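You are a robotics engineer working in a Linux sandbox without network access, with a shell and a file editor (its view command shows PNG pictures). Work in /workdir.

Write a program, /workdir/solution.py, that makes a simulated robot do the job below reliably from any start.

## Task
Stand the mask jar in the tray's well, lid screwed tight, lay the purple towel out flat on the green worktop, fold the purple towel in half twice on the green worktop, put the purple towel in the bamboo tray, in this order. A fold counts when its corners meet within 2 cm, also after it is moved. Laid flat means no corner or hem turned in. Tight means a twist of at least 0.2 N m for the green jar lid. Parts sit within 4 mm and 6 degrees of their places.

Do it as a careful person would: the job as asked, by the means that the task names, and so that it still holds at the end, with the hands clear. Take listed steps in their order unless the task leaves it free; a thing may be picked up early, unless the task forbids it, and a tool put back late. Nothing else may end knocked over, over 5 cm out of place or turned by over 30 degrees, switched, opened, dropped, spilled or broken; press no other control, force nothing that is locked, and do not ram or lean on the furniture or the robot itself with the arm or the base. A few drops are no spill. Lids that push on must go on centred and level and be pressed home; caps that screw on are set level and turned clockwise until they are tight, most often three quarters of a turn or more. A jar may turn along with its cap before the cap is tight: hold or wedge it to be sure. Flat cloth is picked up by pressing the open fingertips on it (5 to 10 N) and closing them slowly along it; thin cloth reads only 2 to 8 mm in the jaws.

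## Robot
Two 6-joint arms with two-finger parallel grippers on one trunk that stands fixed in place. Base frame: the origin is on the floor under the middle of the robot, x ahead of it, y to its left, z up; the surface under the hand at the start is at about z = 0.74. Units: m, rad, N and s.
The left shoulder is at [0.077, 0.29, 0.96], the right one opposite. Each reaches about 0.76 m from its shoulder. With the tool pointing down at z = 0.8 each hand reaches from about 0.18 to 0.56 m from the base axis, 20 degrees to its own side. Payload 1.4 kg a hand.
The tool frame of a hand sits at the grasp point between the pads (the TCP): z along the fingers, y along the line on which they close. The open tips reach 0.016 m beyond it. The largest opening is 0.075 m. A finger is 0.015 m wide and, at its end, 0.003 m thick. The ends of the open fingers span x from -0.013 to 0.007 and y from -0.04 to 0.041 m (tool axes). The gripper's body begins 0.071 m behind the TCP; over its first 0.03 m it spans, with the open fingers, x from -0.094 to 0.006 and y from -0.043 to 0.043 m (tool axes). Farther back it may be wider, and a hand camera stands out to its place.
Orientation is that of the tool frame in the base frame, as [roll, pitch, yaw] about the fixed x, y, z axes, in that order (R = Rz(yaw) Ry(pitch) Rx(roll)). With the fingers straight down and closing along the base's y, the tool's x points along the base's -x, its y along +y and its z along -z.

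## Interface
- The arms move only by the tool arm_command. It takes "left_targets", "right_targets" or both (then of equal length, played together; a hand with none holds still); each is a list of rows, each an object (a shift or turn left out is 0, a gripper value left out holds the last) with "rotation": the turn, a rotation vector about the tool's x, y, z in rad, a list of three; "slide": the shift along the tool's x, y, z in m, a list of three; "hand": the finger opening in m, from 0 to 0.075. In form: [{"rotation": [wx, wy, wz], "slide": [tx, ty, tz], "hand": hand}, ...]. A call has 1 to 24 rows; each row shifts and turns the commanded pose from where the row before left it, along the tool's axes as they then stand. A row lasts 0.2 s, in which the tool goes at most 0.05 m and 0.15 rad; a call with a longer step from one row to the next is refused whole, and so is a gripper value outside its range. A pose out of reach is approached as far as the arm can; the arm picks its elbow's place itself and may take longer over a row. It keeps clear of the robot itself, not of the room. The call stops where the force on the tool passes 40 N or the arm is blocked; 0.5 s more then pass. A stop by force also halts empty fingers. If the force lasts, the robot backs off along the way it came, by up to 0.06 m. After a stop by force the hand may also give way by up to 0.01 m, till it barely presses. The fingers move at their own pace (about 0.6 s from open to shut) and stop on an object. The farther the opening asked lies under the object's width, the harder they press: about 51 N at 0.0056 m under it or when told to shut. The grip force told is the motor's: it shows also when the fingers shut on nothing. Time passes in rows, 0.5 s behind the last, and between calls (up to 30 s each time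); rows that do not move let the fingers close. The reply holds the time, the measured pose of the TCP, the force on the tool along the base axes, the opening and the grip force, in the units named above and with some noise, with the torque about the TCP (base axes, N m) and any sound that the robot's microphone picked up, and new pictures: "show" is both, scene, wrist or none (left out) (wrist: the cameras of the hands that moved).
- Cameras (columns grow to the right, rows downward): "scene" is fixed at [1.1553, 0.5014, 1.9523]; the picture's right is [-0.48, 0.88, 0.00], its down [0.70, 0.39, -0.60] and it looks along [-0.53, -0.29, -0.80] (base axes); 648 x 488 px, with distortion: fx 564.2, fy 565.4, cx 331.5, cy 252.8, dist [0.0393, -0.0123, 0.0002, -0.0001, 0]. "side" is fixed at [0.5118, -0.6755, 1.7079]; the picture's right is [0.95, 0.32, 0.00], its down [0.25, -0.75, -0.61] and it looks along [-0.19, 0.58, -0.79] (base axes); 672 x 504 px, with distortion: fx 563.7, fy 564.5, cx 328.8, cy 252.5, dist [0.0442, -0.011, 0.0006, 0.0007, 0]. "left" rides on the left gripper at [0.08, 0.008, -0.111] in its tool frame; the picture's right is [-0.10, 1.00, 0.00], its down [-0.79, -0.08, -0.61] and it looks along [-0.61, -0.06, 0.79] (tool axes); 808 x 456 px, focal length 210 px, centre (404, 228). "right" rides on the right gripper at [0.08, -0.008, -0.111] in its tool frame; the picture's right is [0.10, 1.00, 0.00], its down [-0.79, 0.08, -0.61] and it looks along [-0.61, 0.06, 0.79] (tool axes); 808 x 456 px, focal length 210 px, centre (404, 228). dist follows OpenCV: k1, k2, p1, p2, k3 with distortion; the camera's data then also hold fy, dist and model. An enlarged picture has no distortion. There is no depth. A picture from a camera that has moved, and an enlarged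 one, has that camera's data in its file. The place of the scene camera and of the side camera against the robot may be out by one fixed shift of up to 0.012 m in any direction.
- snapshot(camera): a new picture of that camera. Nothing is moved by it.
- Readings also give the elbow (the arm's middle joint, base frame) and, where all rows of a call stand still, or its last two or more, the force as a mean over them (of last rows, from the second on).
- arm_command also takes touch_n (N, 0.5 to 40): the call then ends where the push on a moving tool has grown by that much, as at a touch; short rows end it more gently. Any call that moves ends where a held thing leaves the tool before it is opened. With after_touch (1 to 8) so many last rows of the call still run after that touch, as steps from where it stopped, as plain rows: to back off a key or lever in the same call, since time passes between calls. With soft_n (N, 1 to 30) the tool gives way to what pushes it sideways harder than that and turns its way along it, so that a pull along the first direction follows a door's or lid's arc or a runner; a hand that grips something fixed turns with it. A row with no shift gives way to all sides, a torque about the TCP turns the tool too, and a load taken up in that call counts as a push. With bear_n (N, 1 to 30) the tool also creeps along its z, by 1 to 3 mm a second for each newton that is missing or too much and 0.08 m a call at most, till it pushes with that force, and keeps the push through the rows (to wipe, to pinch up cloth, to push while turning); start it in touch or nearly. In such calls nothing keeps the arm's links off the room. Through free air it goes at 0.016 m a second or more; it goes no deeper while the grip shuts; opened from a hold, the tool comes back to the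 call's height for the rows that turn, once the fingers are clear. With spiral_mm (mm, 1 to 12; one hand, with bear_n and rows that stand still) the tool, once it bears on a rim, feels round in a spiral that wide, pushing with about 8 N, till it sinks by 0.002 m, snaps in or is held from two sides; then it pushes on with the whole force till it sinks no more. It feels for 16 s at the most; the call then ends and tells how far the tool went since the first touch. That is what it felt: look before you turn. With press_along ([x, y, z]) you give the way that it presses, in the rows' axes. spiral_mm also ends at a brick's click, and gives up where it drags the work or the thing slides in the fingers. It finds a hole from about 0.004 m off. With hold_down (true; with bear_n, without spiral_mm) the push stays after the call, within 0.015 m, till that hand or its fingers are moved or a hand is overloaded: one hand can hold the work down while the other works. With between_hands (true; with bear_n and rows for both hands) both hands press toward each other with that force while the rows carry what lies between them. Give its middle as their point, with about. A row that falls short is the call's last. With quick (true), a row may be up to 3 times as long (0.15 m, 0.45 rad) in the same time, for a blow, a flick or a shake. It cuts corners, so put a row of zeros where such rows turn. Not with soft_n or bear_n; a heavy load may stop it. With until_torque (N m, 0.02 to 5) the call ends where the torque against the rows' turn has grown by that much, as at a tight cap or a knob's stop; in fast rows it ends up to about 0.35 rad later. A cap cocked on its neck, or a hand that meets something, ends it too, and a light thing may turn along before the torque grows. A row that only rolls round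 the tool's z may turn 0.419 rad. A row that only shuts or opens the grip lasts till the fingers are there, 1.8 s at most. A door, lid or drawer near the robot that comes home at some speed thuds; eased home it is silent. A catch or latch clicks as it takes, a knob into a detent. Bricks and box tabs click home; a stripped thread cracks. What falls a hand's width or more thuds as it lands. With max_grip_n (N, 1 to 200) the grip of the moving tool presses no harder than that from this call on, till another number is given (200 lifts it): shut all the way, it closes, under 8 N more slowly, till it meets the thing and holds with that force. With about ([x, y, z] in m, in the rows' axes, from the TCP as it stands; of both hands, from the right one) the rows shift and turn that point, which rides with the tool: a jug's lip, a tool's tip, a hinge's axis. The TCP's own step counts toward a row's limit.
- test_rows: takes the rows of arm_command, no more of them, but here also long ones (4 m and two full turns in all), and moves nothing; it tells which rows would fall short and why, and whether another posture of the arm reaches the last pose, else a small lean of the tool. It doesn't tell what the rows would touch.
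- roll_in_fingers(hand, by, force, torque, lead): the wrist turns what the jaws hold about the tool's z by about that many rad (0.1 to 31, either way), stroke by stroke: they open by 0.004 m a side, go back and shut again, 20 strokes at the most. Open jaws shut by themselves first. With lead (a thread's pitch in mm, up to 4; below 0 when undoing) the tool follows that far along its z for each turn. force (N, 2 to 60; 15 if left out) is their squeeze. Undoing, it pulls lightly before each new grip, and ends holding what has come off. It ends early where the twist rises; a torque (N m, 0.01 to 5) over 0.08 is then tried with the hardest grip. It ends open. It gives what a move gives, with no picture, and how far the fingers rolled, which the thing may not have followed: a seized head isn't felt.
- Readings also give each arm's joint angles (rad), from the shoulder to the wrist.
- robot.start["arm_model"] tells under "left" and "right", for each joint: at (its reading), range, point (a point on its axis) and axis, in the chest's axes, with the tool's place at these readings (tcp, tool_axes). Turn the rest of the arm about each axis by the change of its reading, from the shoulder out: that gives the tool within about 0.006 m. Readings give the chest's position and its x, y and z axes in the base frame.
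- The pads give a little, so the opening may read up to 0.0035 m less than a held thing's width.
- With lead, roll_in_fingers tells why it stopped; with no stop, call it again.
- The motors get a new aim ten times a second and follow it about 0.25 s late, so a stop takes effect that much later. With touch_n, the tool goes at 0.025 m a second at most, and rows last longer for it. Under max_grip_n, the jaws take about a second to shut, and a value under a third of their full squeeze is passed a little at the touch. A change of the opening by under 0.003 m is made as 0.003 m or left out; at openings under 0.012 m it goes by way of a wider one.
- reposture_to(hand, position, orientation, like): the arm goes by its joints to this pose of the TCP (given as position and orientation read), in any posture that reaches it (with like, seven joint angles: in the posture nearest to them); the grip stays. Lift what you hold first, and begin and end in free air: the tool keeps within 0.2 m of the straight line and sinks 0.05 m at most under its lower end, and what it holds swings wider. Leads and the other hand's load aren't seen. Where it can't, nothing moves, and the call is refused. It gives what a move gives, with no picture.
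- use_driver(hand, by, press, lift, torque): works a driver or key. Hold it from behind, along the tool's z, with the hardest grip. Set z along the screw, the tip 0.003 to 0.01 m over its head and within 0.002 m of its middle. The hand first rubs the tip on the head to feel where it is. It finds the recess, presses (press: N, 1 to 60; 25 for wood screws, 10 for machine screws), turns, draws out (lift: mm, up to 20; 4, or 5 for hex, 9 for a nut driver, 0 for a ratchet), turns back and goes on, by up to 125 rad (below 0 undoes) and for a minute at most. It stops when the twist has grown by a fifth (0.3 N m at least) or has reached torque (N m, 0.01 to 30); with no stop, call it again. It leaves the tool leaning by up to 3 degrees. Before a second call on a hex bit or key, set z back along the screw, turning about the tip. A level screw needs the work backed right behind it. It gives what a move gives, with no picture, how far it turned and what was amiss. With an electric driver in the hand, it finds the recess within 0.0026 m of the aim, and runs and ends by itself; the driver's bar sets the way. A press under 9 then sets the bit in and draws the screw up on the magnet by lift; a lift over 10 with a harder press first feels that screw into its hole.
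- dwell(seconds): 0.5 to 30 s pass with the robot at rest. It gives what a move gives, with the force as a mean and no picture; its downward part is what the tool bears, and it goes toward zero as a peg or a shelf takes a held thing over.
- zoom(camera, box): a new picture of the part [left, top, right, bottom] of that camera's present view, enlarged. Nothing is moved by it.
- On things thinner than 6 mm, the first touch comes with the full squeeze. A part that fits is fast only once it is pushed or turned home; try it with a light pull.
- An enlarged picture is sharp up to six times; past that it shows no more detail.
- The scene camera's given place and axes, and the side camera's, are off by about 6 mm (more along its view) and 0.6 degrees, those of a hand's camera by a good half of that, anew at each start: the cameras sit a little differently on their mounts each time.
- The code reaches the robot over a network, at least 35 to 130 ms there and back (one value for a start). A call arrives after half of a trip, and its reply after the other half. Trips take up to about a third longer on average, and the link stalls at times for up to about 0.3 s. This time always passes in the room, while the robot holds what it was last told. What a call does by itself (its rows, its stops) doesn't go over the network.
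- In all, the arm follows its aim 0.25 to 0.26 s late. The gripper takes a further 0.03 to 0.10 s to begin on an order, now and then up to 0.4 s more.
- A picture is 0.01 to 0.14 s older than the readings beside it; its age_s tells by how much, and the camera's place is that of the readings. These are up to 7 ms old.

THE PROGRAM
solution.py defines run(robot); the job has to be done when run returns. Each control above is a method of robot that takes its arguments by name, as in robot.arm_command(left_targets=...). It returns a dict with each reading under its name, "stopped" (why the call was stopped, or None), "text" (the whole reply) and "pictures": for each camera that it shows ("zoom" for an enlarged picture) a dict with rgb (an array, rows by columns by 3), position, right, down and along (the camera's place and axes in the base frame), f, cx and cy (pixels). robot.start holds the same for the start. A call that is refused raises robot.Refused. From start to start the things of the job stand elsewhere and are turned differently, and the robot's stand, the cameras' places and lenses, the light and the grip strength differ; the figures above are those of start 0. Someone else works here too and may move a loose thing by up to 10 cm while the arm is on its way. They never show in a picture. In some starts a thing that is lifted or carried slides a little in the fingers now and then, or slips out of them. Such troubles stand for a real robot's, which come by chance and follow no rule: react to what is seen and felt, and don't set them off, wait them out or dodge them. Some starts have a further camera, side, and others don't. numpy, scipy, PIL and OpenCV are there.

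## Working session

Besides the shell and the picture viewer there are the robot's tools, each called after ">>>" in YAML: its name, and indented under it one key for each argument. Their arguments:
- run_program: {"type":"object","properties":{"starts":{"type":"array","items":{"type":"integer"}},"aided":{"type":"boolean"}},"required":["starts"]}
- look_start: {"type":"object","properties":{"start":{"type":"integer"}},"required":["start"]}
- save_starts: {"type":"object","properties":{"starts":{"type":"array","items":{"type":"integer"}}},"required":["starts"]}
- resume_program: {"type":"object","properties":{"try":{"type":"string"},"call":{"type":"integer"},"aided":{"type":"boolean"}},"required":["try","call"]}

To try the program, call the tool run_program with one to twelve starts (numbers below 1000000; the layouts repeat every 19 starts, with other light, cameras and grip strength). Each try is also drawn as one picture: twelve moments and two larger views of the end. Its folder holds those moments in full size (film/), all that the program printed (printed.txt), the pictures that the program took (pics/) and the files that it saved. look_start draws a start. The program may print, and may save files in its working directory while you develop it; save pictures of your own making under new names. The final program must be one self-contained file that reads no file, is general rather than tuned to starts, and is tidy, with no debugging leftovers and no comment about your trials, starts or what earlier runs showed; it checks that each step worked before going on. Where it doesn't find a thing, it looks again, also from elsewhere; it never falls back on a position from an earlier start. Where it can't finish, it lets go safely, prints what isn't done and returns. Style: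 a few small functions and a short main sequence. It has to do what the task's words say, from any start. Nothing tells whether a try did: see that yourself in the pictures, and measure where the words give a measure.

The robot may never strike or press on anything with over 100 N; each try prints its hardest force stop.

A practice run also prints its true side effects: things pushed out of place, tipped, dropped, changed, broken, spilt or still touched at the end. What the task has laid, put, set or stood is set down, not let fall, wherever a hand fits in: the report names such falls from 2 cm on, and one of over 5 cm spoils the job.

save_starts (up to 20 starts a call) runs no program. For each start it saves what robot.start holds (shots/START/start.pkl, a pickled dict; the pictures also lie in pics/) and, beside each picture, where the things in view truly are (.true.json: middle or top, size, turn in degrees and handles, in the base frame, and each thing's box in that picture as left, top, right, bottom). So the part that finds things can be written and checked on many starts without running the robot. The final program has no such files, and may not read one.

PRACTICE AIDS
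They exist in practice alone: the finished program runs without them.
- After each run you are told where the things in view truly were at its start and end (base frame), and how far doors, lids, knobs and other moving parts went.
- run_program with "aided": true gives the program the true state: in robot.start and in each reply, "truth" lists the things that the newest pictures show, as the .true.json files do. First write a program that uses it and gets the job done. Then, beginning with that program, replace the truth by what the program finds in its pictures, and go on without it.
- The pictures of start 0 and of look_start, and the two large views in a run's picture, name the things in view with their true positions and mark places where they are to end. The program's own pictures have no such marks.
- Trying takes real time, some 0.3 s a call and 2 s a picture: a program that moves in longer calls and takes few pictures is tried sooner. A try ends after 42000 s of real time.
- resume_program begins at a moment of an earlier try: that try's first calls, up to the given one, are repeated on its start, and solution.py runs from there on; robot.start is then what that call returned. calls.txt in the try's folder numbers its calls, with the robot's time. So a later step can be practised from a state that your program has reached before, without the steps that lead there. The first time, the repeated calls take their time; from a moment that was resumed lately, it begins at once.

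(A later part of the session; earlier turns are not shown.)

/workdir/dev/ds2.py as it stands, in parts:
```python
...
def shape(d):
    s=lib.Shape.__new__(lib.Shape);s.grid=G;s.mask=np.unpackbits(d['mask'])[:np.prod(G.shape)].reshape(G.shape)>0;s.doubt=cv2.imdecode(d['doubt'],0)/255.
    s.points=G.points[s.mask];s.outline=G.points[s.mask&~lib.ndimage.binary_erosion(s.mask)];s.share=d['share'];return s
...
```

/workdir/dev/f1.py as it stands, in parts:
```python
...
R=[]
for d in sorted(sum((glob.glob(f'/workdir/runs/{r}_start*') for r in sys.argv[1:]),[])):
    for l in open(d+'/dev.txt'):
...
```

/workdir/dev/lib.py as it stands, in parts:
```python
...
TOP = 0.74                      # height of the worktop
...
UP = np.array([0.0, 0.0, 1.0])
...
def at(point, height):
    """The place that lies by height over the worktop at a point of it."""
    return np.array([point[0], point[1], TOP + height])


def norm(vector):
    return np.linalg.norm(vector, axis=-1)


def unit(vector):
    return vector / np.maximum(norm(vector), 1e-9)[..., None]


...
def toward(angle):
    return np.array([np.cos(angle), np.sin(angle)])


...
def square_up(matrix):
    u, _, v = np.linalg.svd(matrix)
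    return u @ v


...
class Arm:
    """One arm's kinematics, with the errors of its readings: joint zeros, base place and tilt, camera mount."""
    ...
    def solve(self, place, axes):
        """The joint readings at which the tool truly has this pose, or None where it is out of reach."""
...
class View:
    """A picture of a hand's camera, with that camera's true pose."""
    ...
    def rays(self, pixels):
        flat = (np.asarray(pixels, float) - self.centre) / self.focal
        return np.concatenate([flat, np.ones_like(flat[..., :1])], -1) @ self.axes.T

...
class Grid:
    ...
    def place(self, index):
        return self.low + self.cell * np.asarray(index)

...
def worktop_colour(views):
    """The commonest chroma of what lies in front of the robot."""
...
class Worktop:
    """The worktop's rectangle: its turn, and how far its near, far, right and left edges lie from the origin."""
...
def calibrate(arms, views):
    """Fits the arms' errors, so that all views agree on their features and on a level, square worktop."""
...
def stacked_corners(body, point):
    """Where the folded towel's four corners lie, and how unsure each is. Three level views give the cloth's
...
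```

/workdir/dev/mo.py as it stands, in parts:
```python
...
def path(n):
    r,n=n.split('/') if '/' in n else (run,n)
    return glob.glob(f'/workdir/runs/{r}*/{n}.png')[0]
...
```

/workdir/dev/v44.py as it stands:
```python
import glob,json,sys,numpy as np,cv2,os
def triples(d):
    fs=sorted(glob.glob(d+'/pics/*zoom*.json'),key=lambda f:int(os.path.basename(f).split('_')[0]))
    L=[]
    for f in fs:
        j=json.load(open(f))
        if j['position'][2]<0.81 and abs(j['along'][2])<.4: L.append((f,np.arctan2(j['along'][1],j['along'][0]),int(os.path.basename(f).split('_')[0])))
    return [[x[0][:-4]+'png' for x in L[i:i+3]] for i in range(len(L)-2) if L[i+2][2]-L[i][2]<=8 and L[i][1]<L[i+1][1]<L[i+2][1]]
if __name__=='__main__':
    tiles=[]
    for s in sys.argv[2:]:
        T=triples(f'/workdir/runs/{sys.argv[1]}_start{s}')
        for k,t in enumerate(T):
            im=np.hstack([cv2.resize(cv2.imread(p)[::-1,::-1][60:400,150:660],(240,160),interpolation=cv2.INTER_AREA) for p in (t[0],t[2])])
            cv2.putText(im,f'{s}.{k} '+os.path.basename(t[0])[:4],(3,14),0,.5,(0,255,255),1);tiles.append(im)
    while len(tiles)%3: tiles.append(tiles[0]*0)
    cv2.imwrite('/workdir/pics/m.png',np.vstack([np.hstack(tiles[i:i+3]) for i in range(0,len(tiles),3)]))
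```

View /workdir/pics/m.png

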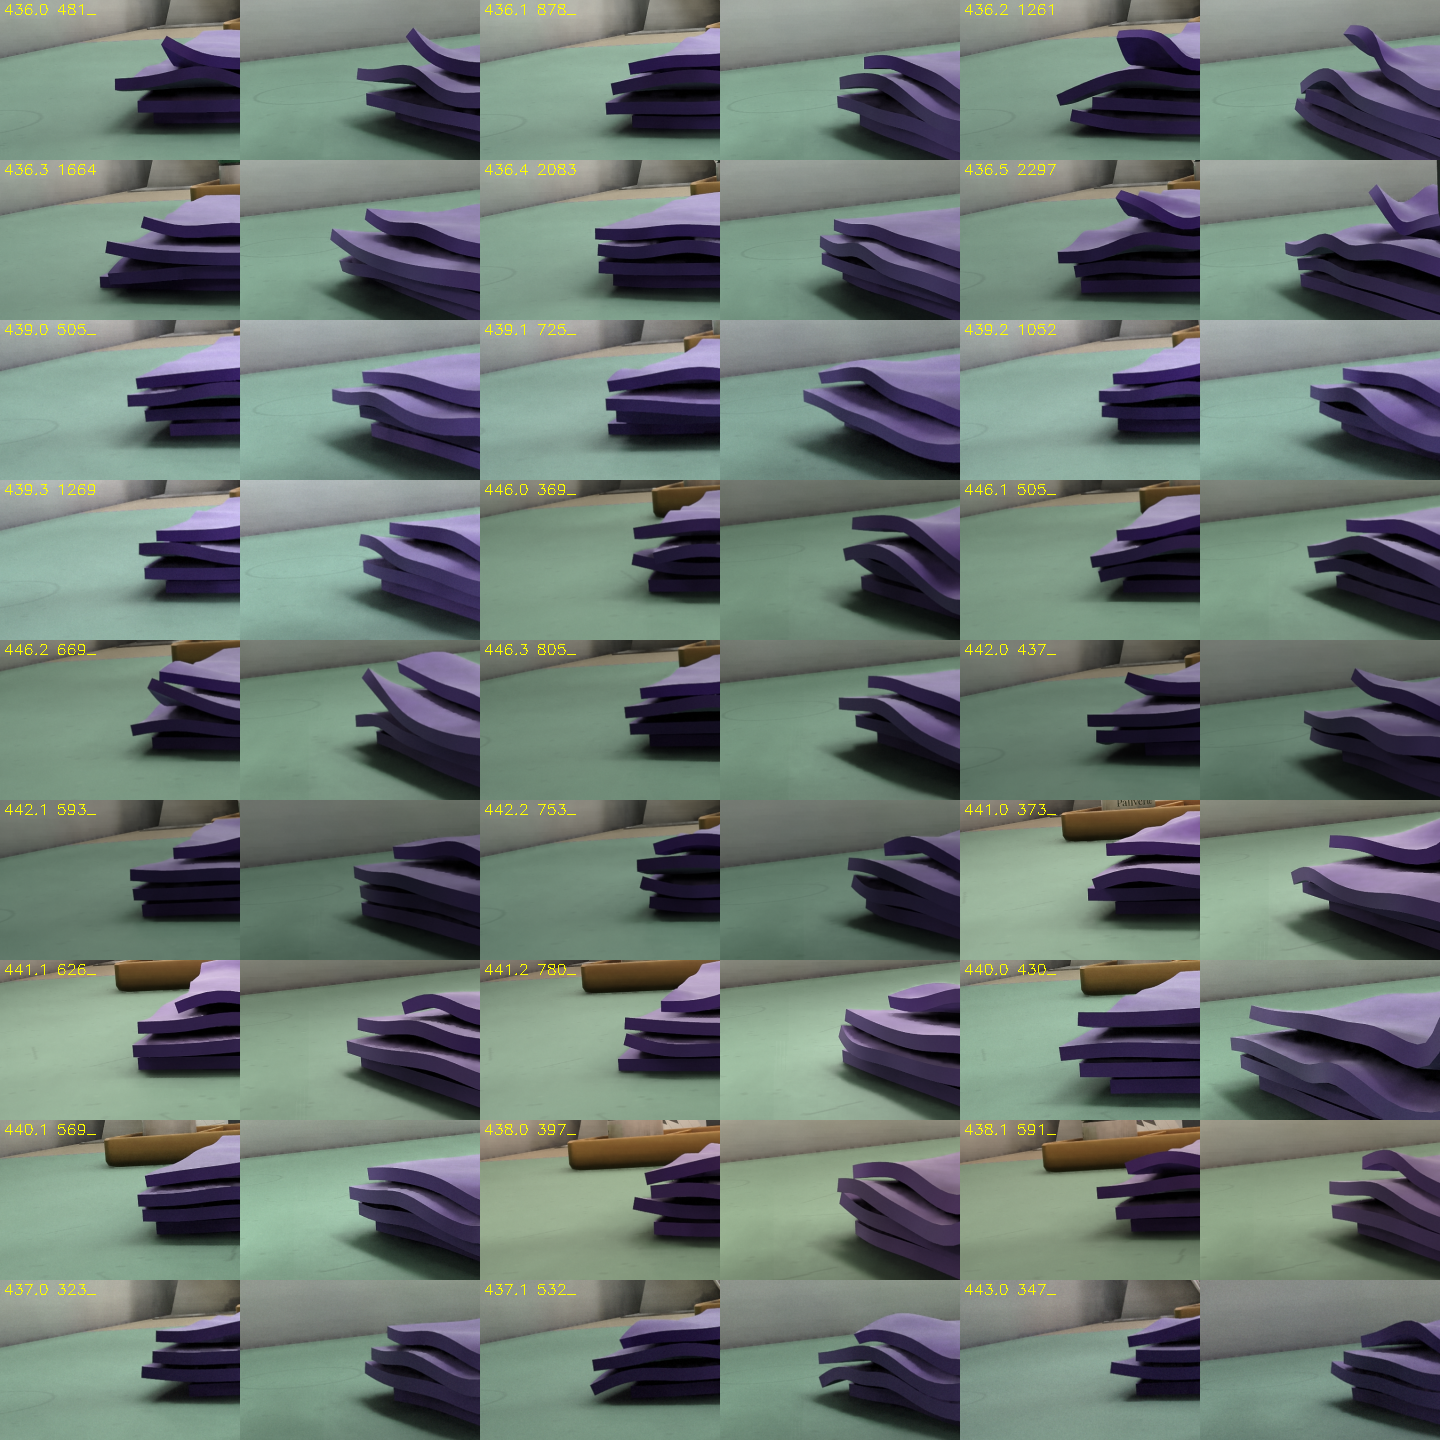

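```bash
cd /workdir/runs; python3 - <<'E'
import glob,re,numpy as np,itertools
rows=[]
for f in sorted(glob.glob('13[3-9]_start*/dev.txt')):
    cur={}
    for l in open(f):
        m=re.search(r'LAY (\w+) (.*)',l)
        if m:
            c=np.array(eval(m[2]))
            if m[1]=='F1':
                cur={'f':f[:12]};rows.append(cur)
            cur[m[1]]=c
        if ' meet ' in l: cur['meet']=l.split('meet')[1].strip()
sp=lambda c:max(np.linalg.norm(a[:2]-b[:2]) for a,b in itertools.combinations(c,2))
A=[]
for r in rows:
    if 'F2' not in r: continue
    a,c=r['F1'],r['F2'];e=r.get('SQ')
    A.append(np.r_[(a[1]-a[0])[:2],(a[2]-a[3])[:2],(c[1:]-c[0])[:,0],(c[1:]-c[0])[:,1],sp(c)])
    print(r['f'],'F1 L',(a[1]-a[0])[:2],'R',(a[2]-a[3])[:2],'F2 x',(c[1:]-c[0])[:,0],'y',(c[1:]-c[0])[:,1],'sp %.0f'%sp(c),'' if e is None else 'END along %s across %s sp %.0f'%(-(e[1:]-e[0])[:,0],(e[1:]-e[0])[:,1],sp(e)))
A=np.array(A);print(len(A),np.median(A,0),A.std(0).round(1))
E
```

```text
133_start328 F1 L [2 3] R [ 7 13] F2 x [ 6  2 -1] y [2 8 2] sp 8 END along [ 2  9 -5] across [1 0 2] sp 14
133_start328 F1 L [0 7] R [11 15] F2 x [ 1  1 -6] y [ 8 23 20] sp 23 
133_start328 F1 L [2 5] R [ 2 11] F2 x [4 5 4] y [6 9 5] sp 10 END along [ 9 14  8] across [-8 -2  0] sp 14
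133_start329 F1 L [7 5] R [ 9 15] F2 x [9 4 1] y [ 5 10  6] sp 11 END along [ 4 12  1] across [0 0 7] sp 13
133_start330 F1 L [-1  2] R [ 4 13] F2 x [ 3  7 -4] y [  3   2 -13] sp 19 
133_start330 F1 L [1 1] R [ 1 12] F2 x [ 4  4 -4] y [  1   1 -22] sp 24 
133_start330 F1 L [7 0] R [ 5 10] F2 x [8 2 4] y [ 2  7 -3] sp 10 END along [ 2  9 -4] across [0 0 7] sp 15
133_start331 F1 L [6 9] R [5 8] F2 x [8 7 9] y [ 9 15  8] sp 17 
133_start331 F1 L [ 4 -2] R [ 8 14] F2 x [ 4  4 -3] y [-2 -4 -3] sp 7 END along [-1  1 -3] across [-3  0  0] sp 4
133_start332 F1 L [7 3] R [ 9 13] F2 x [ 8  1 -4] y [ 3  7 -3] sp 13 
133_start333 F1 L [4 2] R [ 6 13] F2 x [6 8 3] y [ 2  2 -7] sp 10 END along [ 4  5 -8] across [0 2 3] sp 13
133_start333 F1 L [7 3] R [ 8 11] F2 x [ 7 12  4] y [ 3  0 -8] sp 12 END along [ 7  5 -3] across [-11  -7 -13] sp 13
133_start334 F1 L [0 2] R [ 8 11] F2 x [ 2  1 -2] y [ 3 17 14] sp 17 
133_start334 F1 L [ 7 -5] R [6 8] F2 x [ 6 10  7] y [ -3  -5 -15] sp 17 END along [ 6  6 -4] across [-8 -2  0] sp 13
133_start335 F1 L [4 1] R [ 5 12] F2 x [ 5  2 -5] y [ 1 14  1] sp 15 
133_start335 F1 L [-1 -1] R [ 5 20] F2 x [-1 -2  0] y [-1  1 -1] sp 3 END along [1 3 3] across [-13 -12  -7] sp 13
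135_start332 F1 L [1 0] R [1 9] F2 x [ 1  0 -1] y [ 0  9 -2] sp 11 END along [ 4 15  3] across [-11  -7   0] sp 17
17 [ 4.  2.  6. 12.  5.  4. -1.  2.  7. -2. 12.] [ 3.   3.2  2.8  2.8  2.8  3.6  4.3  3.1  7.4 10.1  5.4]
```

```bash
cd /workdir/dev; sed -n '/^class View/,/^class Worktop/p' parts/b_vision.py | head -130; sed -n '/^def look(/,/^def /p' parts/b_vision.py; cat ../runs/147_start443/pics/034_zoom.json
```

```text
class View:
    """A picture of a hand's camera, with that camera's true pose."""

    def __init__(self, picture, arm):
        self.rgb, self.arm, self.joints = picture["rgb"], arm, arm.joints
        self.focal, self.centre = picture["f"], np.array([picture["cx"], picture["cy"]]) - 0.5
        self.given = (np.array(picture["position"], float),
                      square_up(np.c_[picture["right"], picture["down"], picture["along"]]))
        self.place, self.axes = self.posed(arm.errors)

    def posed(self, errors):
        return self.arm.corrected(self.joints, *self.given, errors, mount=True)

    @cached_property
    def tint(self):
        """Chroma against the worktop's."""
        return chroma(self.rgb) - self.arm.colour

    def pixels(self, points):
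        seen = (np.asarray(points, float) - self.place) @ self.axes
        return self.centre + self.focal * seen[..., :2] / np.maximum(seen[..., 2:], 1e-3)

    def rays(self, pixels):
        flat = (np.asarray(pixels, float) - self.centre) / self.focal
        return np.concatenate([flat, np.ones_like(flat[..., :1])], -1) @ self.axes.T

    def beside_hand(self):
        mask = np.ones(self.rgb.shape[:2], np.uint8)
        cv2.fillPoly(mask, [np.round(self.centre + self.focal * HAND_OUTLINE).astype(np.int32)], 0)
        return mask

    def beside_frame(self):
        """Where the robot's own frame doesn't hide the worktop."""
        rays = self.rays(np.moveaxis(np.indices(self.rgb.shape[:2])[::-1], 0, -1))
        drop = max(self.place[2] - TOP - 0.05, 0)
        return (self.place[0] - BAR - 0.005) * -rays[..., 2] + drop * rays[..., 0] > 0

    @cached_property
    def clear(self):
        """Where the picture shows something other than the black parts of the robot."""
        dark = cv2.GaussianBlur(self.rgb, (0, 0), 1).max(2) < 95
        dark &= norm(self.tint - GREY) < 0.25
        dark = cv2.morphologyEx(dark.astype(np.uint8), cv2.MORPH_OPEN, np.ones((3, 3)))
        return cv2.dilate(dark, np.ones((5, 5))) == 0


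def sample(image, pixels, outside=0.0):
    return ndimage.map_coordinates(image.astype(np.float32), [pixels[..., 1], pixels[..., 0]], order=1, cval=outside)


class Grid:
    """A map of the worktop's plane as an array: rows along x, columns along y."""

    def __init__(self, low=(0.05, -0.65), high=(1.0, 0.7), cell=0.002):
        self.low, self.cell = np.array(low), cell
        self.shape = tuple(np.ceil((np.array(high) - low) / cell).astype(int))
        self.points = self.place(np.moveaxis(np.indices(self.shape), 0, -1))

    def place(self, index):
        return self.low + self.cell * np.asarray(index)

    def index(self, place):
        return (np.asarray(place)[..., :2] - self.low) / self.cell

    def read(self, image, places):
        return sample(image, self.index(places)[..., ::-1])

    def warp(self, view, image, height=0.0):
        pixels = view.pixels(np.dstack([self.points, np.full(self.shape, TOP + height)])).astype(np.float32)
        return cv2.remap(image.astype(np.float32), pixels, None, cv2.INTER_LINEAR)

    def share(self, views, test, height=0.0):
        """For each cell, the share of the views that see it in which it passes the test, and their number."""
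        passed, seen = np.zeros(self.shape), np.zeros(self.shape)
        for view in views:
            passed += self.warp(view, test(view) & view.clear, height)
            seen += self.warp(view, view.clear, height)
        return passed / np.maximum(seen, 0.5), seen


def worktop_colour(views):
    """The commonest chroma of what lies in front of the robot."""
    points = Grid((0.3, -0.15), (0.7, 0.38), 0.01).points.reshape(-1, 2)
    colours = []
    for view in views:
        pixels = view.pixels(np.c_[points, np.full(len(points), TOP)])
        pixels = pixels[(sample(view.beside_hand(), pixels) > 0.9) & (sample(view.rgb[..., 1], pixels) > 70)]
        colours.append(chroma(view.rgb)[tuple(pixels.astype(int).T[::-1])])
    colours = np.concatenate(colours)
    return np.median(colours[norm(colours - np.median(colours, axis=0)) < 0.08], axis=0)


def is_worktop(view):
    return norm(view.tint) < 0.09


def largest(mask, counted=True):
    """The connected part of a mask that has most of the counted cells."""
    labels, count = ndimage.label(mask)
    return labels == 1 + np.argmax(np.bincount(labels[mask & counted], minlength=2)[1:]) if count else mask


def box_round(points):
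    """The corners of the smallest rectangle that holds the points."""
    return cv2.boxPoints(cv2.minAreaRect(np.float32(points * 1000))) / 1000 if len(points) else np.zeros((4, 2))


def steepest(image, points, normals, reach, width=2.0):
    """Along each normal, where the image rises most: that pixel, the rise, and the values before and after it."""
    steps = np.arange(-reach - width, reach + width + 0.01, 0.5)
    values = sample(image, points[:, None] + normals[:, None] * steps[:, None], np.nan)
    span = int(4 * width)
    rise = np.nan_to_num(values[:, span:] - values[:, :-span], nan=-1e3)
    best, rows = rise.argmax(1), np.arange(len(points))
    near = np.clip(best[:, None] + np.arange(-4, 5), 0, rise.shape[1] - 1)
    weight = np.maximum(rise[rows[:, None], near] - 0.6 * rise[rows, best, None], 1e-9)
    offset = -reach + 0.5 * (weight * near).sum(1) / weight.sum(1)
    inside = (best > 0) & (best < rise.shape[1] - 1) & (rise.min(1) > -1e3)
    return points + normals * offset[:, None], np.where(inside, rise[rows, best], 0.0)


def pixel_normals(view, points, along, across):
    """The pixels of points on a line, and unit normals to it in the picture on the side of across."""
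    pixels = view.pixels(points)
    normals = unit(view.pixels(points + 1e-3 * along) - pixels)[:, ::-1] * [1, -1]
    side = np.sign(((view.pixels(points + 1e-3 * across) - pixels) * normals).sum(1))
    return pixels, normals * side[:, None]


# ---------------------------------------------------------------- calibration
def look(body, arm, points=None):
    """A new view of a hand's camera; with points, enlarged to the part that holds them."""
    if points is None:
        return View(body.robot.snapshot(camera=arm.side)["pictures"][arm.side], arm)
    whole = look(body, arm)
    pixels, size = whole.pixels(points), np.array(whole.rgb.shape[1::-1])
    half = np.clip((np.ptp(pixels, axis=0) / size).max(), 1 / 6, 1) * size / 2
    middle = np.clip((pixels.min(0) + pixels.max(0)) / 2, half, size - half)
    box = [int(round(edge)) for edge in (*(middle - half), *(middle + half))]
    return View(body.robot.zoom(camera=arm.side, box=box)["pictures"]["zoom"], arm)
{"position": [0.4365, 0.2984, 0.9432], "right": [-0.9992, -0.0237, -0.0317], "down": [-0.0379, 0.8053, 0.5918], "along": [0.0116, 0.5924, -0.8056], "f": 417.3, "cx": 406.0, "cy": 372.4, "age_s": 0.05}
```

```bash
cd /workdir/dev; grep -l "calibrate(" *.py | tr '\n' ' '; for f in $(grep -l "calibrate(" v*.py r*.py 2>/dev/null | tail -3); do echo "== $f"; head -c 1800 $f; done; sed -n '/^def survey/,$p' parts/b_vision.py; sed -n '/^def calibrate/,+6p' parts/b_vision.py
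```

```text
free_ba.py lib.py tcal.py v17.py v18.py v19.py v20.py == v18.py
from v17 import *
c,arms,views=loadcal('/workdir/runs/068_start'+sys.argv[1])
w=calibrate(arms,views);E=worktop_edges(views,w,5);P=shared_features(views)
ims=[]
for k,v in enumerate(views):
    if v.arm.side!='left': continue
    I=(v.rgb*(.6+.4*v.beside_frame()[...,None])+(~v.beside_frame()[...,None])*[40,0,0]).astype(np.uint8);px=lambda r:tuple(np.int32(v.centre+v.focal*r[:2]/r[2]+.5).tolist())
    for e in E[E[:,0]==k]: cv2.circle(I,px(e[2:]),2,(255,0,0),-1)
    for p in P:
        i,j=int(p[0]),int(p[1])
        if k in(i,j):
            a,b=views[i].axes@p[2:5],views[j].axes@p[5:];base=views[i].place-views[j].place;ca,cb=np.cross(base,a),np.cross(base,b);r=abs(ca@b)/np.hypot(norm(ca),norm(cb))*210
            cv2.circle(I,px(p[2:5] if k==i else p[5:]),2,(0,0,255) if r<1 else (255,255,0),-1)
    ims.append(I[::-1,::-1])
montage(ims,3,'/workdir/pics/m.png',size=(606,342))
== v19.py
from v17 import *
for s in sys.argv[1:]:
  c,arms,views=loadcal('/workdir/runs/068_start'+s)
  w=calibrate(arms,views)
  for side,which in (('left',1),('left',3),('left',0),('right',2)):
    prof=[]
    for v in views:
        if v.arm.side!=side: continue
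        points, along, inward = w.edge(which, np.linspace(0.03, 0.97, 50))
        px,n=pixel_normals(v,points,along,inward);ok=(sample(v.beside_hand(),px+9*n)>.9)&(sample(v.beside_hand(),px-9*n)>.9)&(sample(is_worktop(v),px+12*n)>.9)
        st=np.array([-6,-4,-3,-2,-1,0,1,2,3,4,6,8]);q=px[ok,None]+n[ok,None]*st[:,None]
        green = cv2.GaussianBlur(v.rgb.astype(np.float32) @ np.float32([-0.6, 1, -0.4]), (0, 0), 0.7)
        prof.append(np.stack([sample(green,q),sample(v.rgb[...,1],q),100*sample(is_worktop(v),q),100*sample(v.clear,q)],1))
    prof=np.concatenate(prof);print(s,side,which,len(prof));print(prof.mean(0).round().astype(int))
== v20.py
from v17 import *
# where the bar's lower front edge is: for dark pixels facing the robot, the largest x at several heights
for s in ('69','62'):
  c,arms,views=loadcal('/workdir/runs/068_start'+s);w=calibrate(arms,views);L=[]
  for v in views:
    m=largest((v.rgb.max(2)<70)&(v.beside_hand()>0)&ndimage.binary_dilation(~v.beside_frame(),iterations=70))
    if m.sum()<8000: continue
    r=v.rays(np.argwhere(m)[:,::-1]);r=r[r[:,2]<-.05];sl=np.percentile(r[:,0]/-r[:,2],99.5)
    L.append([v.place[0],v.place[2]-TOP,sl])
  L=np.array(L)
  for h in(.04,.06,.08,.1,.12): print(s,h,(L[:,0]+(L[:,1]-h)*L[:,2])*1e3)
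def survey(body):
    """The first look round, by which the hands are calibrated."""
    views = scan(body, SURVEY + [REST])
    for arm in body.arms:
        arm.colour = worktop_colour([view for view in views if view.arm is arm])
    body.worktop = calibrate(body.arms, views)
    body.tray = Tray(body)
    return views


def look_round(body):
    """Looks anew where everything is; a tray that is covered is taken to be where it last showed."""
    scan(body, (SURVEY[2:] if body.searching else [SURVEY[1], SURVEY[3]]) + [REST])
    body.searching = False
    with suppress(Failed):
        body.tray = Tray(body)


def look(body, arm, points=None):
    """A new view of a hand's camera; with points, enlarged to the part that holds them."""
    if points is None:
        return View(body.robot.snapshot(camera=arm.side)["pictures"][arm.side], arm)
    whole = look(body, arm)
    pixels, size = whole.pixels(points), np.array(whole.rgb.shape[1::-1])
    half = np.clip((np.ptp(pixels, axis=0) / size).max(), 1 / 6, 1) * size / 2
    middle = np.clip((pixels.min(0) + pixels.max(0)) / 2, half, size - half)
    box = [int(round(edge)) for edge in (*(middle - half), *(middle + half))]
    return View(body.robot.zoom(camera=arm.side, box=box)["pictures"]["zoom"], arm)
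def calibrate(arms, views):
    """Fits the arms' errors, so that all views agree on their features and on a level, square worktop."""
    pairs = shared_features(views)
    first, second = pairs[:, :2].astype(int).T
    owner = [arms.index(view.arm) for view in views]
    tips = [seen_fingertips([view for view in views if view.arm is arm]) for arm in arms]
    sizes = np.r_[ERROR_SIZES, ERROR_SIZES, np.ones(5), np.tile(PLAY, len(views))]
```

```bash
cd /workdir/dev; for f in v40.py v41.py v42.py; do echo "== $f"; head -c 1300 $f; done; sed -n '/^def scan/,/^def survey/p' parts/b_vision.py; grep -n "^SURVEY\|^REST" -A2 parts/b_vision.py; ls ../runs/147_start443/pics | head -60 | grep png | tr '\n' ' '; ls ../shots | head -30 | tr '\n' ' '; nproc
```

```text
== v40.py
import sys,glob,json
from util import *
ims=[]
for d in sys.argv[1:]:
    js=sorted(glob.glob(f'/workdir/runs/{d}/pics/*zoom.json'),key=lambda p:int(p.split('/')[-1].split('_')[0]))
    low=[p for p in js if json.load(open(p))['position'][2]<0.82][-3:]
    print([p.split('/')[-1] for p in low])
    ims+=[cv2.resize(cv2.imread(p[:-4]+'png')[...,::-1],(480,270)) for p in low]
montage(ims,3,'/workdir/pics/m.png')
== v41.py
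import sys,glob,json
from util import *
d,a,b=sys.argv[1],int(sys.argv[2]),int(sys.argv[3])
ps=sorted(glob.glob(f'/workdir/runs/{d}/pics/*zoom.png'),key=lambda p:int(p.split('/')[-1].split('_')[0]))
ims=[]
for p in ps:
    n=int(p.split('/')[-1].split('_')[0])
    if a<=n<=b: I=np.ascontiguousarray(cv2.resize(cv2.imread(p)[::-1,::-1,::-1],(440,248)));cv2.putText(I,str(n),(5,20),0,.6,(255,0,0),2);ims.append(I)
montage(ims,3,'/workdir/pics/m.png')
== v42.py
from v39 import *
import lib
last=[];lib.trace=lambda t,*a:last.append(a[0])
for name,v,T in [*unaided(136),*aided(133),*aided(131),*aided(130)]:
    s=shape_of(v);n,l=s.tip(2.79),s.tip(1.82);al,le=np.eye(2)
    a=setback(v,s,n,al,np.outer([.008,.04],-le))+.0025;b_=setback(v,s,n,-le,np.outer([.0035,.0075],al))
    m=np.hypot(max(a,(l-n)[0]),b_+(l-n)[1])*1e3
    if b_ or last[-1].max()>.025 or T is None: print(name,'ahead %.1f aside %.1f (peak %.3f) -> %.0f'%(a*1e3,b_*1e3,last[-1].max(),m),'' if T is None else ('true %.0f'%spread(T),(T[:,1]-T[:,1].max()).tolist()))
def scan(body, stations):
    """Looks round with both hands, which end at rest; keeps the views."""
    body.views = []
    for one in stations:
        body.travel({arm: station(arm, one) for arm in body.arms}, rest=2, hand=OPEN, show="wrist")
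        body.views += [View(body.reply["pictures"][arm.side], arm) for arm in body.arms]
    return body.views


def survey(body):
147:SURVEY = [((0.28, 0.28, 0.98), (0.0, 0.0, 0.0)), ((0.38, 0.15, 0.96), (-0.4, 0.0, 0.0)),
148-          ((0.46, 0.24, 0.92), (-0.9, 0.0, 0.0)), ((0.47, 0.32, 0.97), (-0.1, 0.2, 0.0)),
149-          ((0.38, 0.33, 0.95), (0.7, 0.0, 0.0)), ((0.36, 0.22, 0.93), (0.3, 0.35, 0.2)),
--
151:REST = (0.28, 0.41, 0.99), (-0.25, 0.0, 0.0)
152-FINGERTIPS = np.array([[0.0042, -0.0395, 0.016], [0.0045, 0.0391, 0.016]])   # as the camera sees the open fingers' ends
153-ERROR_SIZES = np.r_[[0.007] * 3, [0.05] * 3, [0.015] * 3, [0.01] * 2, [0.005] * 3, [0.005] * 3]
000_left.png 000_right.png 000_scene.png 000_side.png 001_left.png 001_right.png 002_left.png 002_right.png 003_left.png 003_right.png 005_left.png 005_right.png 006_left.png 006_right.png 007_left.png 007_right.png 009_left.png 009_right.png 010_left.png 010_right.png 011_left.png 011_right.png 016_left.png 016_right.png 017_left.png 017_right.png 019_left.png 019_right.png 022_left.png 023_zoom.png 0 1 10 11 12 13 14 15 16 17 18 2 3 4 5 6 7 8 9 2
```

```bash
cd /workdir/dev; cat > v45.py <<'E'
import pickle,sys,json,glob,os
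import lib
from lib import *
from v44 import triples
S=pickle.load(open('/workdir/shots/0/start.pkl','rb'))
def mount(side):
    a=Arm(side,S);v=View(S['pictures'][side],a);p,R=a.measured
    return R.T@(v.given[0]-p),R.T@v.given[1]
M={s:mount(s) for s in('left','right')}
def load(f,arm):
    j=json.load(open(f[:-3]+'json'));j['rgb']=np.ascontiguousarray(cv2.imread(f)[...,::-1])
    R=square_up(np.c_[j['right'],j['down'],j['along']])@M[arm.side][1].T;p=j['position']-R@M[arm.side][0]
    a=Arm(arm.side,S);a.limits=a.limits+[-1,1];old=lib.STRAIGHTEST;lib.STRAIGHTEST=0;arm.joints=a.solve(p,R);lib.STRAIGHTEST=old
    return View(j,arm)
def arms_of(d):
    arms=[Arm('left',S),Arm('right',S)];c='/workdir/dev/cal/'+os.path.basename(d)+'.pkl'
    if not os.path.exists(c):
        views=[load(f.replace('left',a.side),a) for f in sorted(glob.glob(d+'/pics/0??_left.png'))[1:8] for a in arms]
        for a in arms: a.colour=worktop_colour([v for v in views if v.arm is a])
        w=calibrate(arms,views);pickle.dump(([(a.errors,a.colour) for a in arms],w.numbers),open(c,'wb'))
    e,w=pickle.load(open(c,'rb'))
    for a,(x,y) in zip(arms,e): a.errors,a.colour=x,y
    return arms,Worktop(w)
if __name__=='__main__':
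    out=[]
    for d in sorted(sum((glob.glob(f'/workdir/runs/{r}_start*') for r in sys.argv[1:]),[])):
        arms,w=arms_of(d)
        for k,t in enumerate(triples(d)):
            V=[load(f,arms[0]) for f in t];point=np.mean([v.place[:2]+.21*toward(y) for v,y in zip(V,(-1.2,-.8,-.4))],0)
            it=iter(V);lib.look_level=lambda *a:next(it);lib.rest=lambda *a:0
            class B: right=0
            c,fl=stacked_corners(B,point);out.append((os.path.basename(d),k,c,fl,point,t))
    pickle.dump(out,open(f'four_{sys.argv[1]}.pkl','wb'))
E
mkdir -p cal; (OMP_NUM_THREADS=1 timeout 560 python3 v45.py 147 136 & OMP_NUM_THREADS=1 timeout 560 python3 v45.py 140 132; wait) 2>&1 | tail -5; python3 - <<'E'
import pickle,numpy as np
from numpy.linalg import norm
O=sorted(pickle.load(open('/workdir/dev/four_147.pkl','rb'))+pickle.load(open('/workdir/dev/four_140.pkl','rb')),key=lambda o:o[:2])
A=[]
for d,k,c,fl,p,t in O:
    r=(c[1:]-c[0])*1e3;ap=norm(c[:,None]-c,axis=-1).max()*1e3
    if d[:3]>'132': A.append(np.r_[r[:,0],r[:,1],ap,np.ptp(c[:,1])*1e3])
    if d[:3]>='140': print(d[9:],k,'x',np.round(r[:,0]).astype(int),'y',np.round(r[:,1]).astype(int),'ap %.0f py %.0f fl %.1f'%(ap,np.ptp(c[:,1])*1e3,fl[1:].sum()*1e3))
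A=np.array(A);print(len(A),np.nanmedian(A,0).round(1),np.nanstd(A,0).round(1))
E
```

```text
    for a in arms: a.colour=worktop_colour([v for v in views if v.arm is a])
                            ~~~~~~~~~~~~~~^^^^^^^^^^^^^^^^^^^^^^^^^^^^^^^^^^
  File "/workdir/dev/lib.py", line 428, in worktop_colour
    colours = np.concatenate(colours)
ValueError: need at least one array to concatenateTraceback (most recent call last):
  File "<stdin>", line 3, in <module>
FileNotFoundError: [Errno 2] No such file or directory: '/workdir/dev/four_140.pkl'
```

```bash
cd /workdir/dev; ls cal | wc -l; ls four_*; ls ../runs/132_start400/pics | head -3; OMP_NUM_THREADS=1 timeout 560 python3 v45.py 140; cat > v46.py <<'E'
import pickle,numpy as np
from numpy.linalg import norm
O=sorted(pickle.load(open('/workdir/dev/four_147.pkl','rb'))+pickle.load(open('/workdir/dev/four_140.pkl','rb')),key=lambda o:o[:2])
A=[]
for d,k,c,fl,p,t in O:
    r=(c[1:]-c[0])*1e3;ap=norm(c[:,None]-c,axis=-1).max()*1e3
    A.append(np.r_[r[:,0],r[:,1],ap,np.ptp(c[:,1])*1e3])
    print(d[9:],k,'x',np.round(r[:,0]).astype(int),'y',np.round(r[:,1]).astype(int),'ap %.0f py %.0f fl %.1f low %.0f'%(ap,np.ptp(c[:,1])*1e3,fl[1:].sum()*1e3,(c[0]-p)[1]*1e3))
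A=np.array(A);print(len(A),np.nanmedian(A,0).round(1),np.nanstd(A,0).round(1))
E
python3 v46.py
```

```text
24
four_147.pklls: cannot access '../runs/132_start400/pics': No such file or directory
Traceback (most recent call last):
  File "/workdir/dev/v45.py", line 27, in <module>
    arms,w=arms_of(d)
           ~~~~~~~^^^
  File "/workdir/dev/v45.py", line 20, in arms_of
    w=calibrate(arms,views);pickle.dump(([(a.errors,a.colour) for a in arms],w.numbers),open(c,'wb'))
  File "/workdir/dev/lib.py", line 622, in calibrate
    raise Failed("the hands' cameras could not be calibrated")
lib.Failed: the hands' cameras could not be calibrated
Traceback (most recent call last):
  File "/workdir/dev/v46.py", line 3, in <module>
    O=sorted(pickle.load(open('/workdir/dev/four_147.pkl','rb'))+pickle.load(open('/workdir/dev/four_140.pkl','rb')),key=lambda o:o[:2])
                                                                             ~~~~^^^^^^^^^^^^^^^^^^^^^^^^^^^^^^^^^^
FileNotFoundError: [Errno 2] No such file or directory: '/workdir/dev/four_140.pkl'
```

```bash
cd /workdir/dev; grep -l "calibrated" ../runs/14*/printed.txt; sed -i 's/^        arms,w=arms_of(d)/        try: arms,w=arms_of(d)\n        except Failed: print("skip",d,sorted(os.listdir(d+"\/pics"))[:30:4]);continue/' v45.py; OMP_NUM_THREADS=1 timeout 560 python3 v45.py 140; python3 v46.py
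```

```text
skip /workdir/runs/140_start427 ['000_left.json', '000_scene.json', '001_left.json', '002_left.json', '003_left.json', '005_left.json', '006_left.json', '007_left.json']
412 0 x [ -5   0 -15] y [24 30 38] ap 41 py 38 fl 1.7 low -39
412 1 x [14 21  9] y [ 5 -1  3] ap 21 py 6 fl 1.4 low -6
412 2 x [ -8 -11  -9] y [24 30 18] ap 32 py 30 fl 1.3 low -36
412 3 x [-6  3 -9] y [25 27 22] ap 27 py 27 fl 1.5 low -39
413 0 x [-7 -4 -3] y [22 24 17] ap 24 py 24 fl 0.9 low -32
414 0 x [ 6  9 -8] y [ 2  6 -5] ap 20 py 10 fl 4.2 low -6
414 1 x [6 6 3] y [ 4  4 -3] ap 7 py 7 fl 1.6 low -9
415 0 x [10 20 19] y [ 4  1 -6] ap 20 py 10 fl 2.2 low -8
415 1 x [-10  -7 -27] y [31 26 16] ap 32 py 31 fl 1.9 low -32
415 2 x [  9   4 -25] y [ 4  9 -9] ap 37 py 18 fl 4.6 low 6
415 3 x [3 6 0] y [3 3 0] ap 7 py 3 fl 0.9 low 3
416 0 x [ 9 11 11] y [  2   3 -12] ap 16 py 15 fl 1.2 low 1
416 1 x [ 1  7 -5] y [ 2  2 -5] ap 14 py 7 fl 1.1 low -7
417 0 x [4 3 5] y [ 7  2 -5] ap 12 py 12 fl 1.1 low -19
418 0 x [-1  1 -2] y [3 5 4] ap 5 py 5 fl 1.6 low -1
418 1 x [-4  5  7] y [17 22 25] ap 26 py 25 fl 4.9 low -24
419 0 x [11  5  7] y [4 9 0] ap 12 py 9 fl 6.5 low -11
419 1 x [-8  4  1] y [1 1 3] ap 12 py 3 fl 7.9 low -8
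419 2 x [ 4  1 -7] y [ 5 12 -2] ap 16 py 14 fl 4.4 low 2
419 3 x [-3  5  2] y [7 5 3] ap 8 py 7 fl 1.1 low -11
419 4 x [ -5   2 -11] y [3 5 3] ap 13 py 5 fl 6.5 low -8
420 0 x [-8 -9 -4] y [27 39 31] ap 40 py 39 fl 1.8 low -38
420 1 x [-9223372036854775808 -9223372036854775808 -9223372036854775808] y [-9223372036854775808 -9223372036854775808 -9223372036854775808] ap nan py nan fl 1.2 low nan
420 2 x [-12 -13 -17] y [35 33 35] ap 39 py 35 fl 7.0 low -23
421 0 x [11  6  4] y [ 0  6 -3] ap 11 py 9 fl 4.0 low 2
421 1 x [ 4  4 -3] y [ 7 15  7] ap 15 py 15 fl 2.6 low -6
421 2 x [6 5 2] y [13 16  8] ap 17 py 16 fl 1.6 low -9
422 0 x [ 5 -4 -2] y [ 1  2 -6] ap 10 py 8 fl 3.5 low -8
423 0 x [-2  6  2] y [23 28 34] ap 34 py 34 fl 1.3 low -40
423 1 x [-2 -1 -1] y [26 31 33] ap 33 py 33 fl 1.6 low -40
423 2 x [-6  6  5] y [24 25 25] ap 26 py 25 fl 4.5 low -36
424 0 x [-4 -6 -1] y [14 19  7] ap 20 py 19 fl 1.5 low -26
424 1 x [6 3 3] y [ 7  3 -4] ap 11 py 10 fl 1.2 low -17
424 2 x [ -2  -4 -16] y [20 29 30] ap 34 py 30 fl 11.0 low -23
424 3 x [13 11  9] y [ 8 11 10] ap 16 py 11 fl 1.9 low -21
424 4 x [5 6 2] y [ -1  -8 -15] ap 15 py 15 fl 2.1 low -11
424 5 x [2 1 5] y [ 3  4 -3] ap 8 py 7 fl 1.8 low -18
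425 0 x [ 3  0 -1] y [ 1  0 -4] ap 7 py 5 fl 1.3 low -3
426 0 x [ 7 10  3] y [ -1  -2 -10] ap 11 py 10 fl 4.1 low -7
428 0 x [5 5 5] y [ 4  3 -4] ap 8 py 8 fl 1.1 low -13
429 0 x [-6 -2 -5] y [20 22 28] ap 29 py 28 fl 0.4 low -28
430 0 x [ 7  1 -4] y [  2   1 -13] ap 19 py 15 fl 3.3 low -14
430 1 x [10  4  9] y [  0   5 -11] ap 16 py 16 fl 5.5 low -7
430 2 x [6 5 4] y [ 4  0 -5] ap 9 py 9 fl 1.9 low -13
431 0 x [-5  0 -3] y [20 26 27] ap 27 py 27 fl 1.2 low -39
432 0 x [-5  0  5] y [15  8 -2] ap 20 py 17 fl 1.1 low -26
432 1 x [ 7 14  4] y [ 4  8 -1] ap 16 py 8 fl 2.9 low -20
433 0 x [ 6 17  7] y [ 2  4 -5] ap 18 py 9 fl 6.8 low -5
433 1 x [-1 11 30] y [ 3 -5 -7] ap 32 py 10 fl 7.6 low -1
433 2 x [11 16 14] y [ 0  2 -3] ap 16 py 5 fl 3.1 low 1
435 0 x [ -8 -13  -9] y [18 20 16] ap 24 py 20 fl 1.8 low -26
436 0 x [ 3 11 -5] y [10  9 -7] ap 23 py 17 fl 2.3 low -21
436 1 x [                   8                   -6 -9223372036854775808] y [                   4                   11 -9223372036854775808] ap nan py nan fl 12.5 low -13
436 2 x [  7 -17 -17] y [ -7 -19 -14] ap 27 py 19 fl 4.7 low -8
436 3 x [ -9  -4 -16] y [ 2  6 -3] ap 16 py 9 fl 5.4 low -12
436 4 x [3 2 6] y [ 7  7 -1] ap 9 py 8 fl 1.7 low -18
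436 5 x [  2   7 -10] y [  0   2 -27] ap 34 py 29 fl 2.0 low -11
437 0 x [17 12 12] y [ 1  1 -6] ap 17 py 7 fl 5.1 low -14
437 1 x [ 9  7 -1] y [18 19  8] ap 20 py 19 fl 3.5 low -28
438 0 x [-5  6 -2] y [2 2 6] ap 11 py 6 fl 7.3 low -1
438 1 x [ 3 11  1] y [ 7  4 -4] ap 12 py 12 fl 1.7 low -10
439 0 x [-9  0  3] y [30 29 38] ap 38 py 38 fl 2.3 low -39
439 1 x [29 22 24] y [24 42 35] ap 48 py 42 fl 2.2 low -40
439 2 x [-9223372036854775808 -9223372036854775808 -9223372036854775808] y [-9223372036854775808 -9223372036854775808 -9223372036854775808] ap nan py nan fl 3.2 low nan
439 3 x [-9223372036854775808 -9223372036854775808 -9223372036854775808] y [-9223372036854775808 -9223372036854775808 -9223372036854775808] ap nan py nan fl 1.8 low nan
440 0 x [ 8 13  8] y [5 6 1] ap 15 py 6 fl 1.3 low 18
440 1 x [4 4 3] y [4 7 0] ap 8 py 7 fl 0.9 low -11
441 0 x [7 3 2] y [ 7 12 -2] ap 14 py 14 fl 1.1 low -6
441 1 x [-5 -6 -7] y [16 21 17] ap 22 py 21 fl 1.3 low -23
441 2 x [-6 -4 -4] y [2 3 0] ap 6 py 3 fl 4.3 low -8
442 0 x [16 18  6] y [ 5  6 -8] ap 19 py 13 fl 2.1 low -10
442 1 x [  3   3 -12] y [-1  1 -7] ap 17 py 8 fl 1.4 low -9
442 2 x [3 5 5] y [3 7 8] ap 9 py 8 fl 1.6 low -15
443 0 x [-9223372036854775808 -9223372036854775808 -9223372036854775808] y [-9223372036854775808 -9223372036854775808 -9223372036854775808] ap nan py nan fl 1.1 low nan
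444 0 x [4 0 1] y [ 4  2 -6] ap 10 py 10 fl 3.3 low -17
445 0 x [9 7 7] y [ 1 -1 -8] ap 10 py 9 fl 1.1 low -2
446 0 x [-6  2  4] y [3 4 0] ap 11 py 5 fl 10.0 low -15
446 1 x [ 7 10  2] y [ 4  5 -6] ap 14 py 12 fl 5.1 low -14
446 2 x [  7  -2 -16] y [ 5  2 11] ap 24 py 11 fl 3.9 low -17
446 3 x [  6   5 -17] y [ 5 12 23] ap 29 py 23 fl 7.6 low -24
447 0 x [ 4  2 -1] y [6 8 1] ap 9 py 8 fl 2.4 low -16
81 [ 3.7  4.2  1.3  4.4  6.  -0.4 16.4 11.5] [ 7.4  7.6  9.8  9.3 11.5 14.6  9.9 10. ]/workdir/dev/v46.py:8: RuntimeWarning: invalid value encountered in cast
  print(d[9:],k,'x',np.round(r[:,0]).astype(int),'y',np.round(r[:,1]).astype(int),'ap %.0f py %.0f fl %.1f low %.0f'%(ap,np.ptp(c[:,1])*1e3,fl[1:].sum()*1e3,(c[0]-p)[1]*1e3))
```

```bash
cd /workdir/dev; python3 - <<'E'
from v45 import *
for d in sorted(glob.glob('/workdir/runs/147_start*')):
    arms,w=arms_of(d);t=triples(d)[0];V=[load(f,arms[0]) for f in t]
    r=[unit(v.rays(np.array(v.rgb.shape[1::-1])/2)) for v in V];P=[np.eye(3)-np.outer(x,x) for x in r]
    X=np.linalg.solve(sum(P),sum(p@v.place for p,v in zip(P,V)))
    print(d[-3:],np.round((X-TOP*UP)*1e3),[round(norm(p@(X-v.place))*1e3,1) for p,v in zip(P,V)],[np.round((v.place-at(X[:2]-.21*toward(y),.041))*1e3).tolist() for v,y in zip(V,(-1.2,-.8,-.4))],np.round(arms[0].errors[:9],3))
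for s in (0,1,2,5): print(pickle.load(open(f'/workdir/shots/{s}/start.pkl','rb'))['arm_model']['left']['point'][0])
E
```

```text
436 [500.  77.  16.] [np.float64(1.4), np.float64(0.4), np.float64(1.5)] [[1.0, 8.0, 1.0], [-1.0, 13.0, 0.0], [-2.0, 14.0, 1.0]] [-0.005  0.001  0.001  0.032 -0.022 -0.022  0.009  0.001 -0.011]
437 [517.  14.  17.] [np.float64(1.6), np.float64(0.8), np.float64(0.8)] [[-1.0, 13.0, -2.0], [-4.0, 14.0, -0.0], [-8.0, 15.0, -0.0]] [ 0.006  0.002 -0.003 -0.072  0.006 -0.009 -0.009  0.     0.002]
438 [529.  71.  14.] [np.float64(1.7), np.float64(0.1), np.float64(1.6)] [[3.0, 2.0, 0.0], [4.0, 7.0, -0.0], [5.0, 9.0, 1.0]] [ 0.011  0.01   0.002 -0.026  0.064 -0.023 -0.015 -0.001 -0.001]
439 [500.  24.  20.] [np.float64(1.7), np.float64(0.2), np.float64(1.5)] [[-5.0, 14.0, 11.0], [-6.0, 17.0, 10.0], [-9.0, 14.0, 11.0]] [ 0.006  0.005  0.002  0.023  0.002 -0.024  0.003  0.     0.002]
440 [504.  71.  13.] [np.float64(1.2), np.float64(0.3), np.float64(0.9)] [[0.0, 9.0, 8.0], [-1.0, 11.0, 4.0], [-6.0, 13.0, 4.0]] [ 0.     0.012  0.004  0.004 -0.007 -0.036  0.01  -0.    -0.002]
441 [485.  23.  14.] [np.float64(2.2), np.float64(0.8), np.float64(1.4)] [[-2.0, 6.0, 5.0], [-1.0, 9.0, 4.0], [-3.0, 11.0, 5.0]] [-0.     0.011  0.005  0.02   0.001 -0.044  0.007 -0.001 -0.004]
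442 [515.  12.  17.] [np.float64(1.2), np.float64(0.5), np.float64(0.7)] [[3.0, 11.0, 2.0], [2.0, 14.0, 1.0], [-0.0, 15.0, 1.0]] [ 0.01   0.001 -0.002 -0.056  0.022 -0.037 -0.004 -0.001  0.001]
443 [489.  24.  20.] [np.float64(1.2), np.float64(0.6), np.float64(0.6)] [[-2.0, 13.0, -1.0], [-3.0, 15.0, -2.0], [-7.0, 14.0, -3.0]] [ 0.007  0.005  0.     0.023  0.044  0.019  0.002 -0.001  0.002]
444 [500.  16.  14.] [np.float64(2.3), np.float64(0.7), np.float64(1.6)] [[1.0, 14.0, 7.0], [-2.0, 16.0, 6.0], [-7.0, 16.0, 7.0]] [ 0.003  0.004  0.001 -0.011  0.015  0.033 -0.005  0.001 -0.   ]
445 [493.  55.  14.] [np.float64(1.2), np.float64(0.4), np.float64(0.9)] [[-0.0, 5.0, -3.0], [1.0, 8.0, -0.0], [2.0, 11.0, -2.0]] [-0.     0.008  0.002 -0.029 -0.054 -0.078  0.    -0.    -0.003]
446 [489. -37.  14.] [np.float64(1.9), np.float64(0.8), np.float64(1.1)] [[-0.0, 15.0, 7.0], [-4.0, 16.0, 5.0], [-8.0, 17.0, 5.0]] [-0.012  0.005  0.002  0.079 -0.043  0.027  0.002 -0.001 -0.007]
447 [494.  18.  15.] [np.float64(2.2), np.float64(0.8), np.float64(1.5)] [[5.0, 13.0, 1.0], [3.0, 17.0, 3.0], [-3.0, 18.0, 4.0]] [-0.002  0.005  0.003 -0.02  -0.005  0.007  0.002  0.003 -0.002]
[0.06, 0.3, -0.0409]
[0.06, 0.3, -0.0409]
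[0.06, 0.3, -0.0409]
[0.06, 0.3, -0.0409]
```

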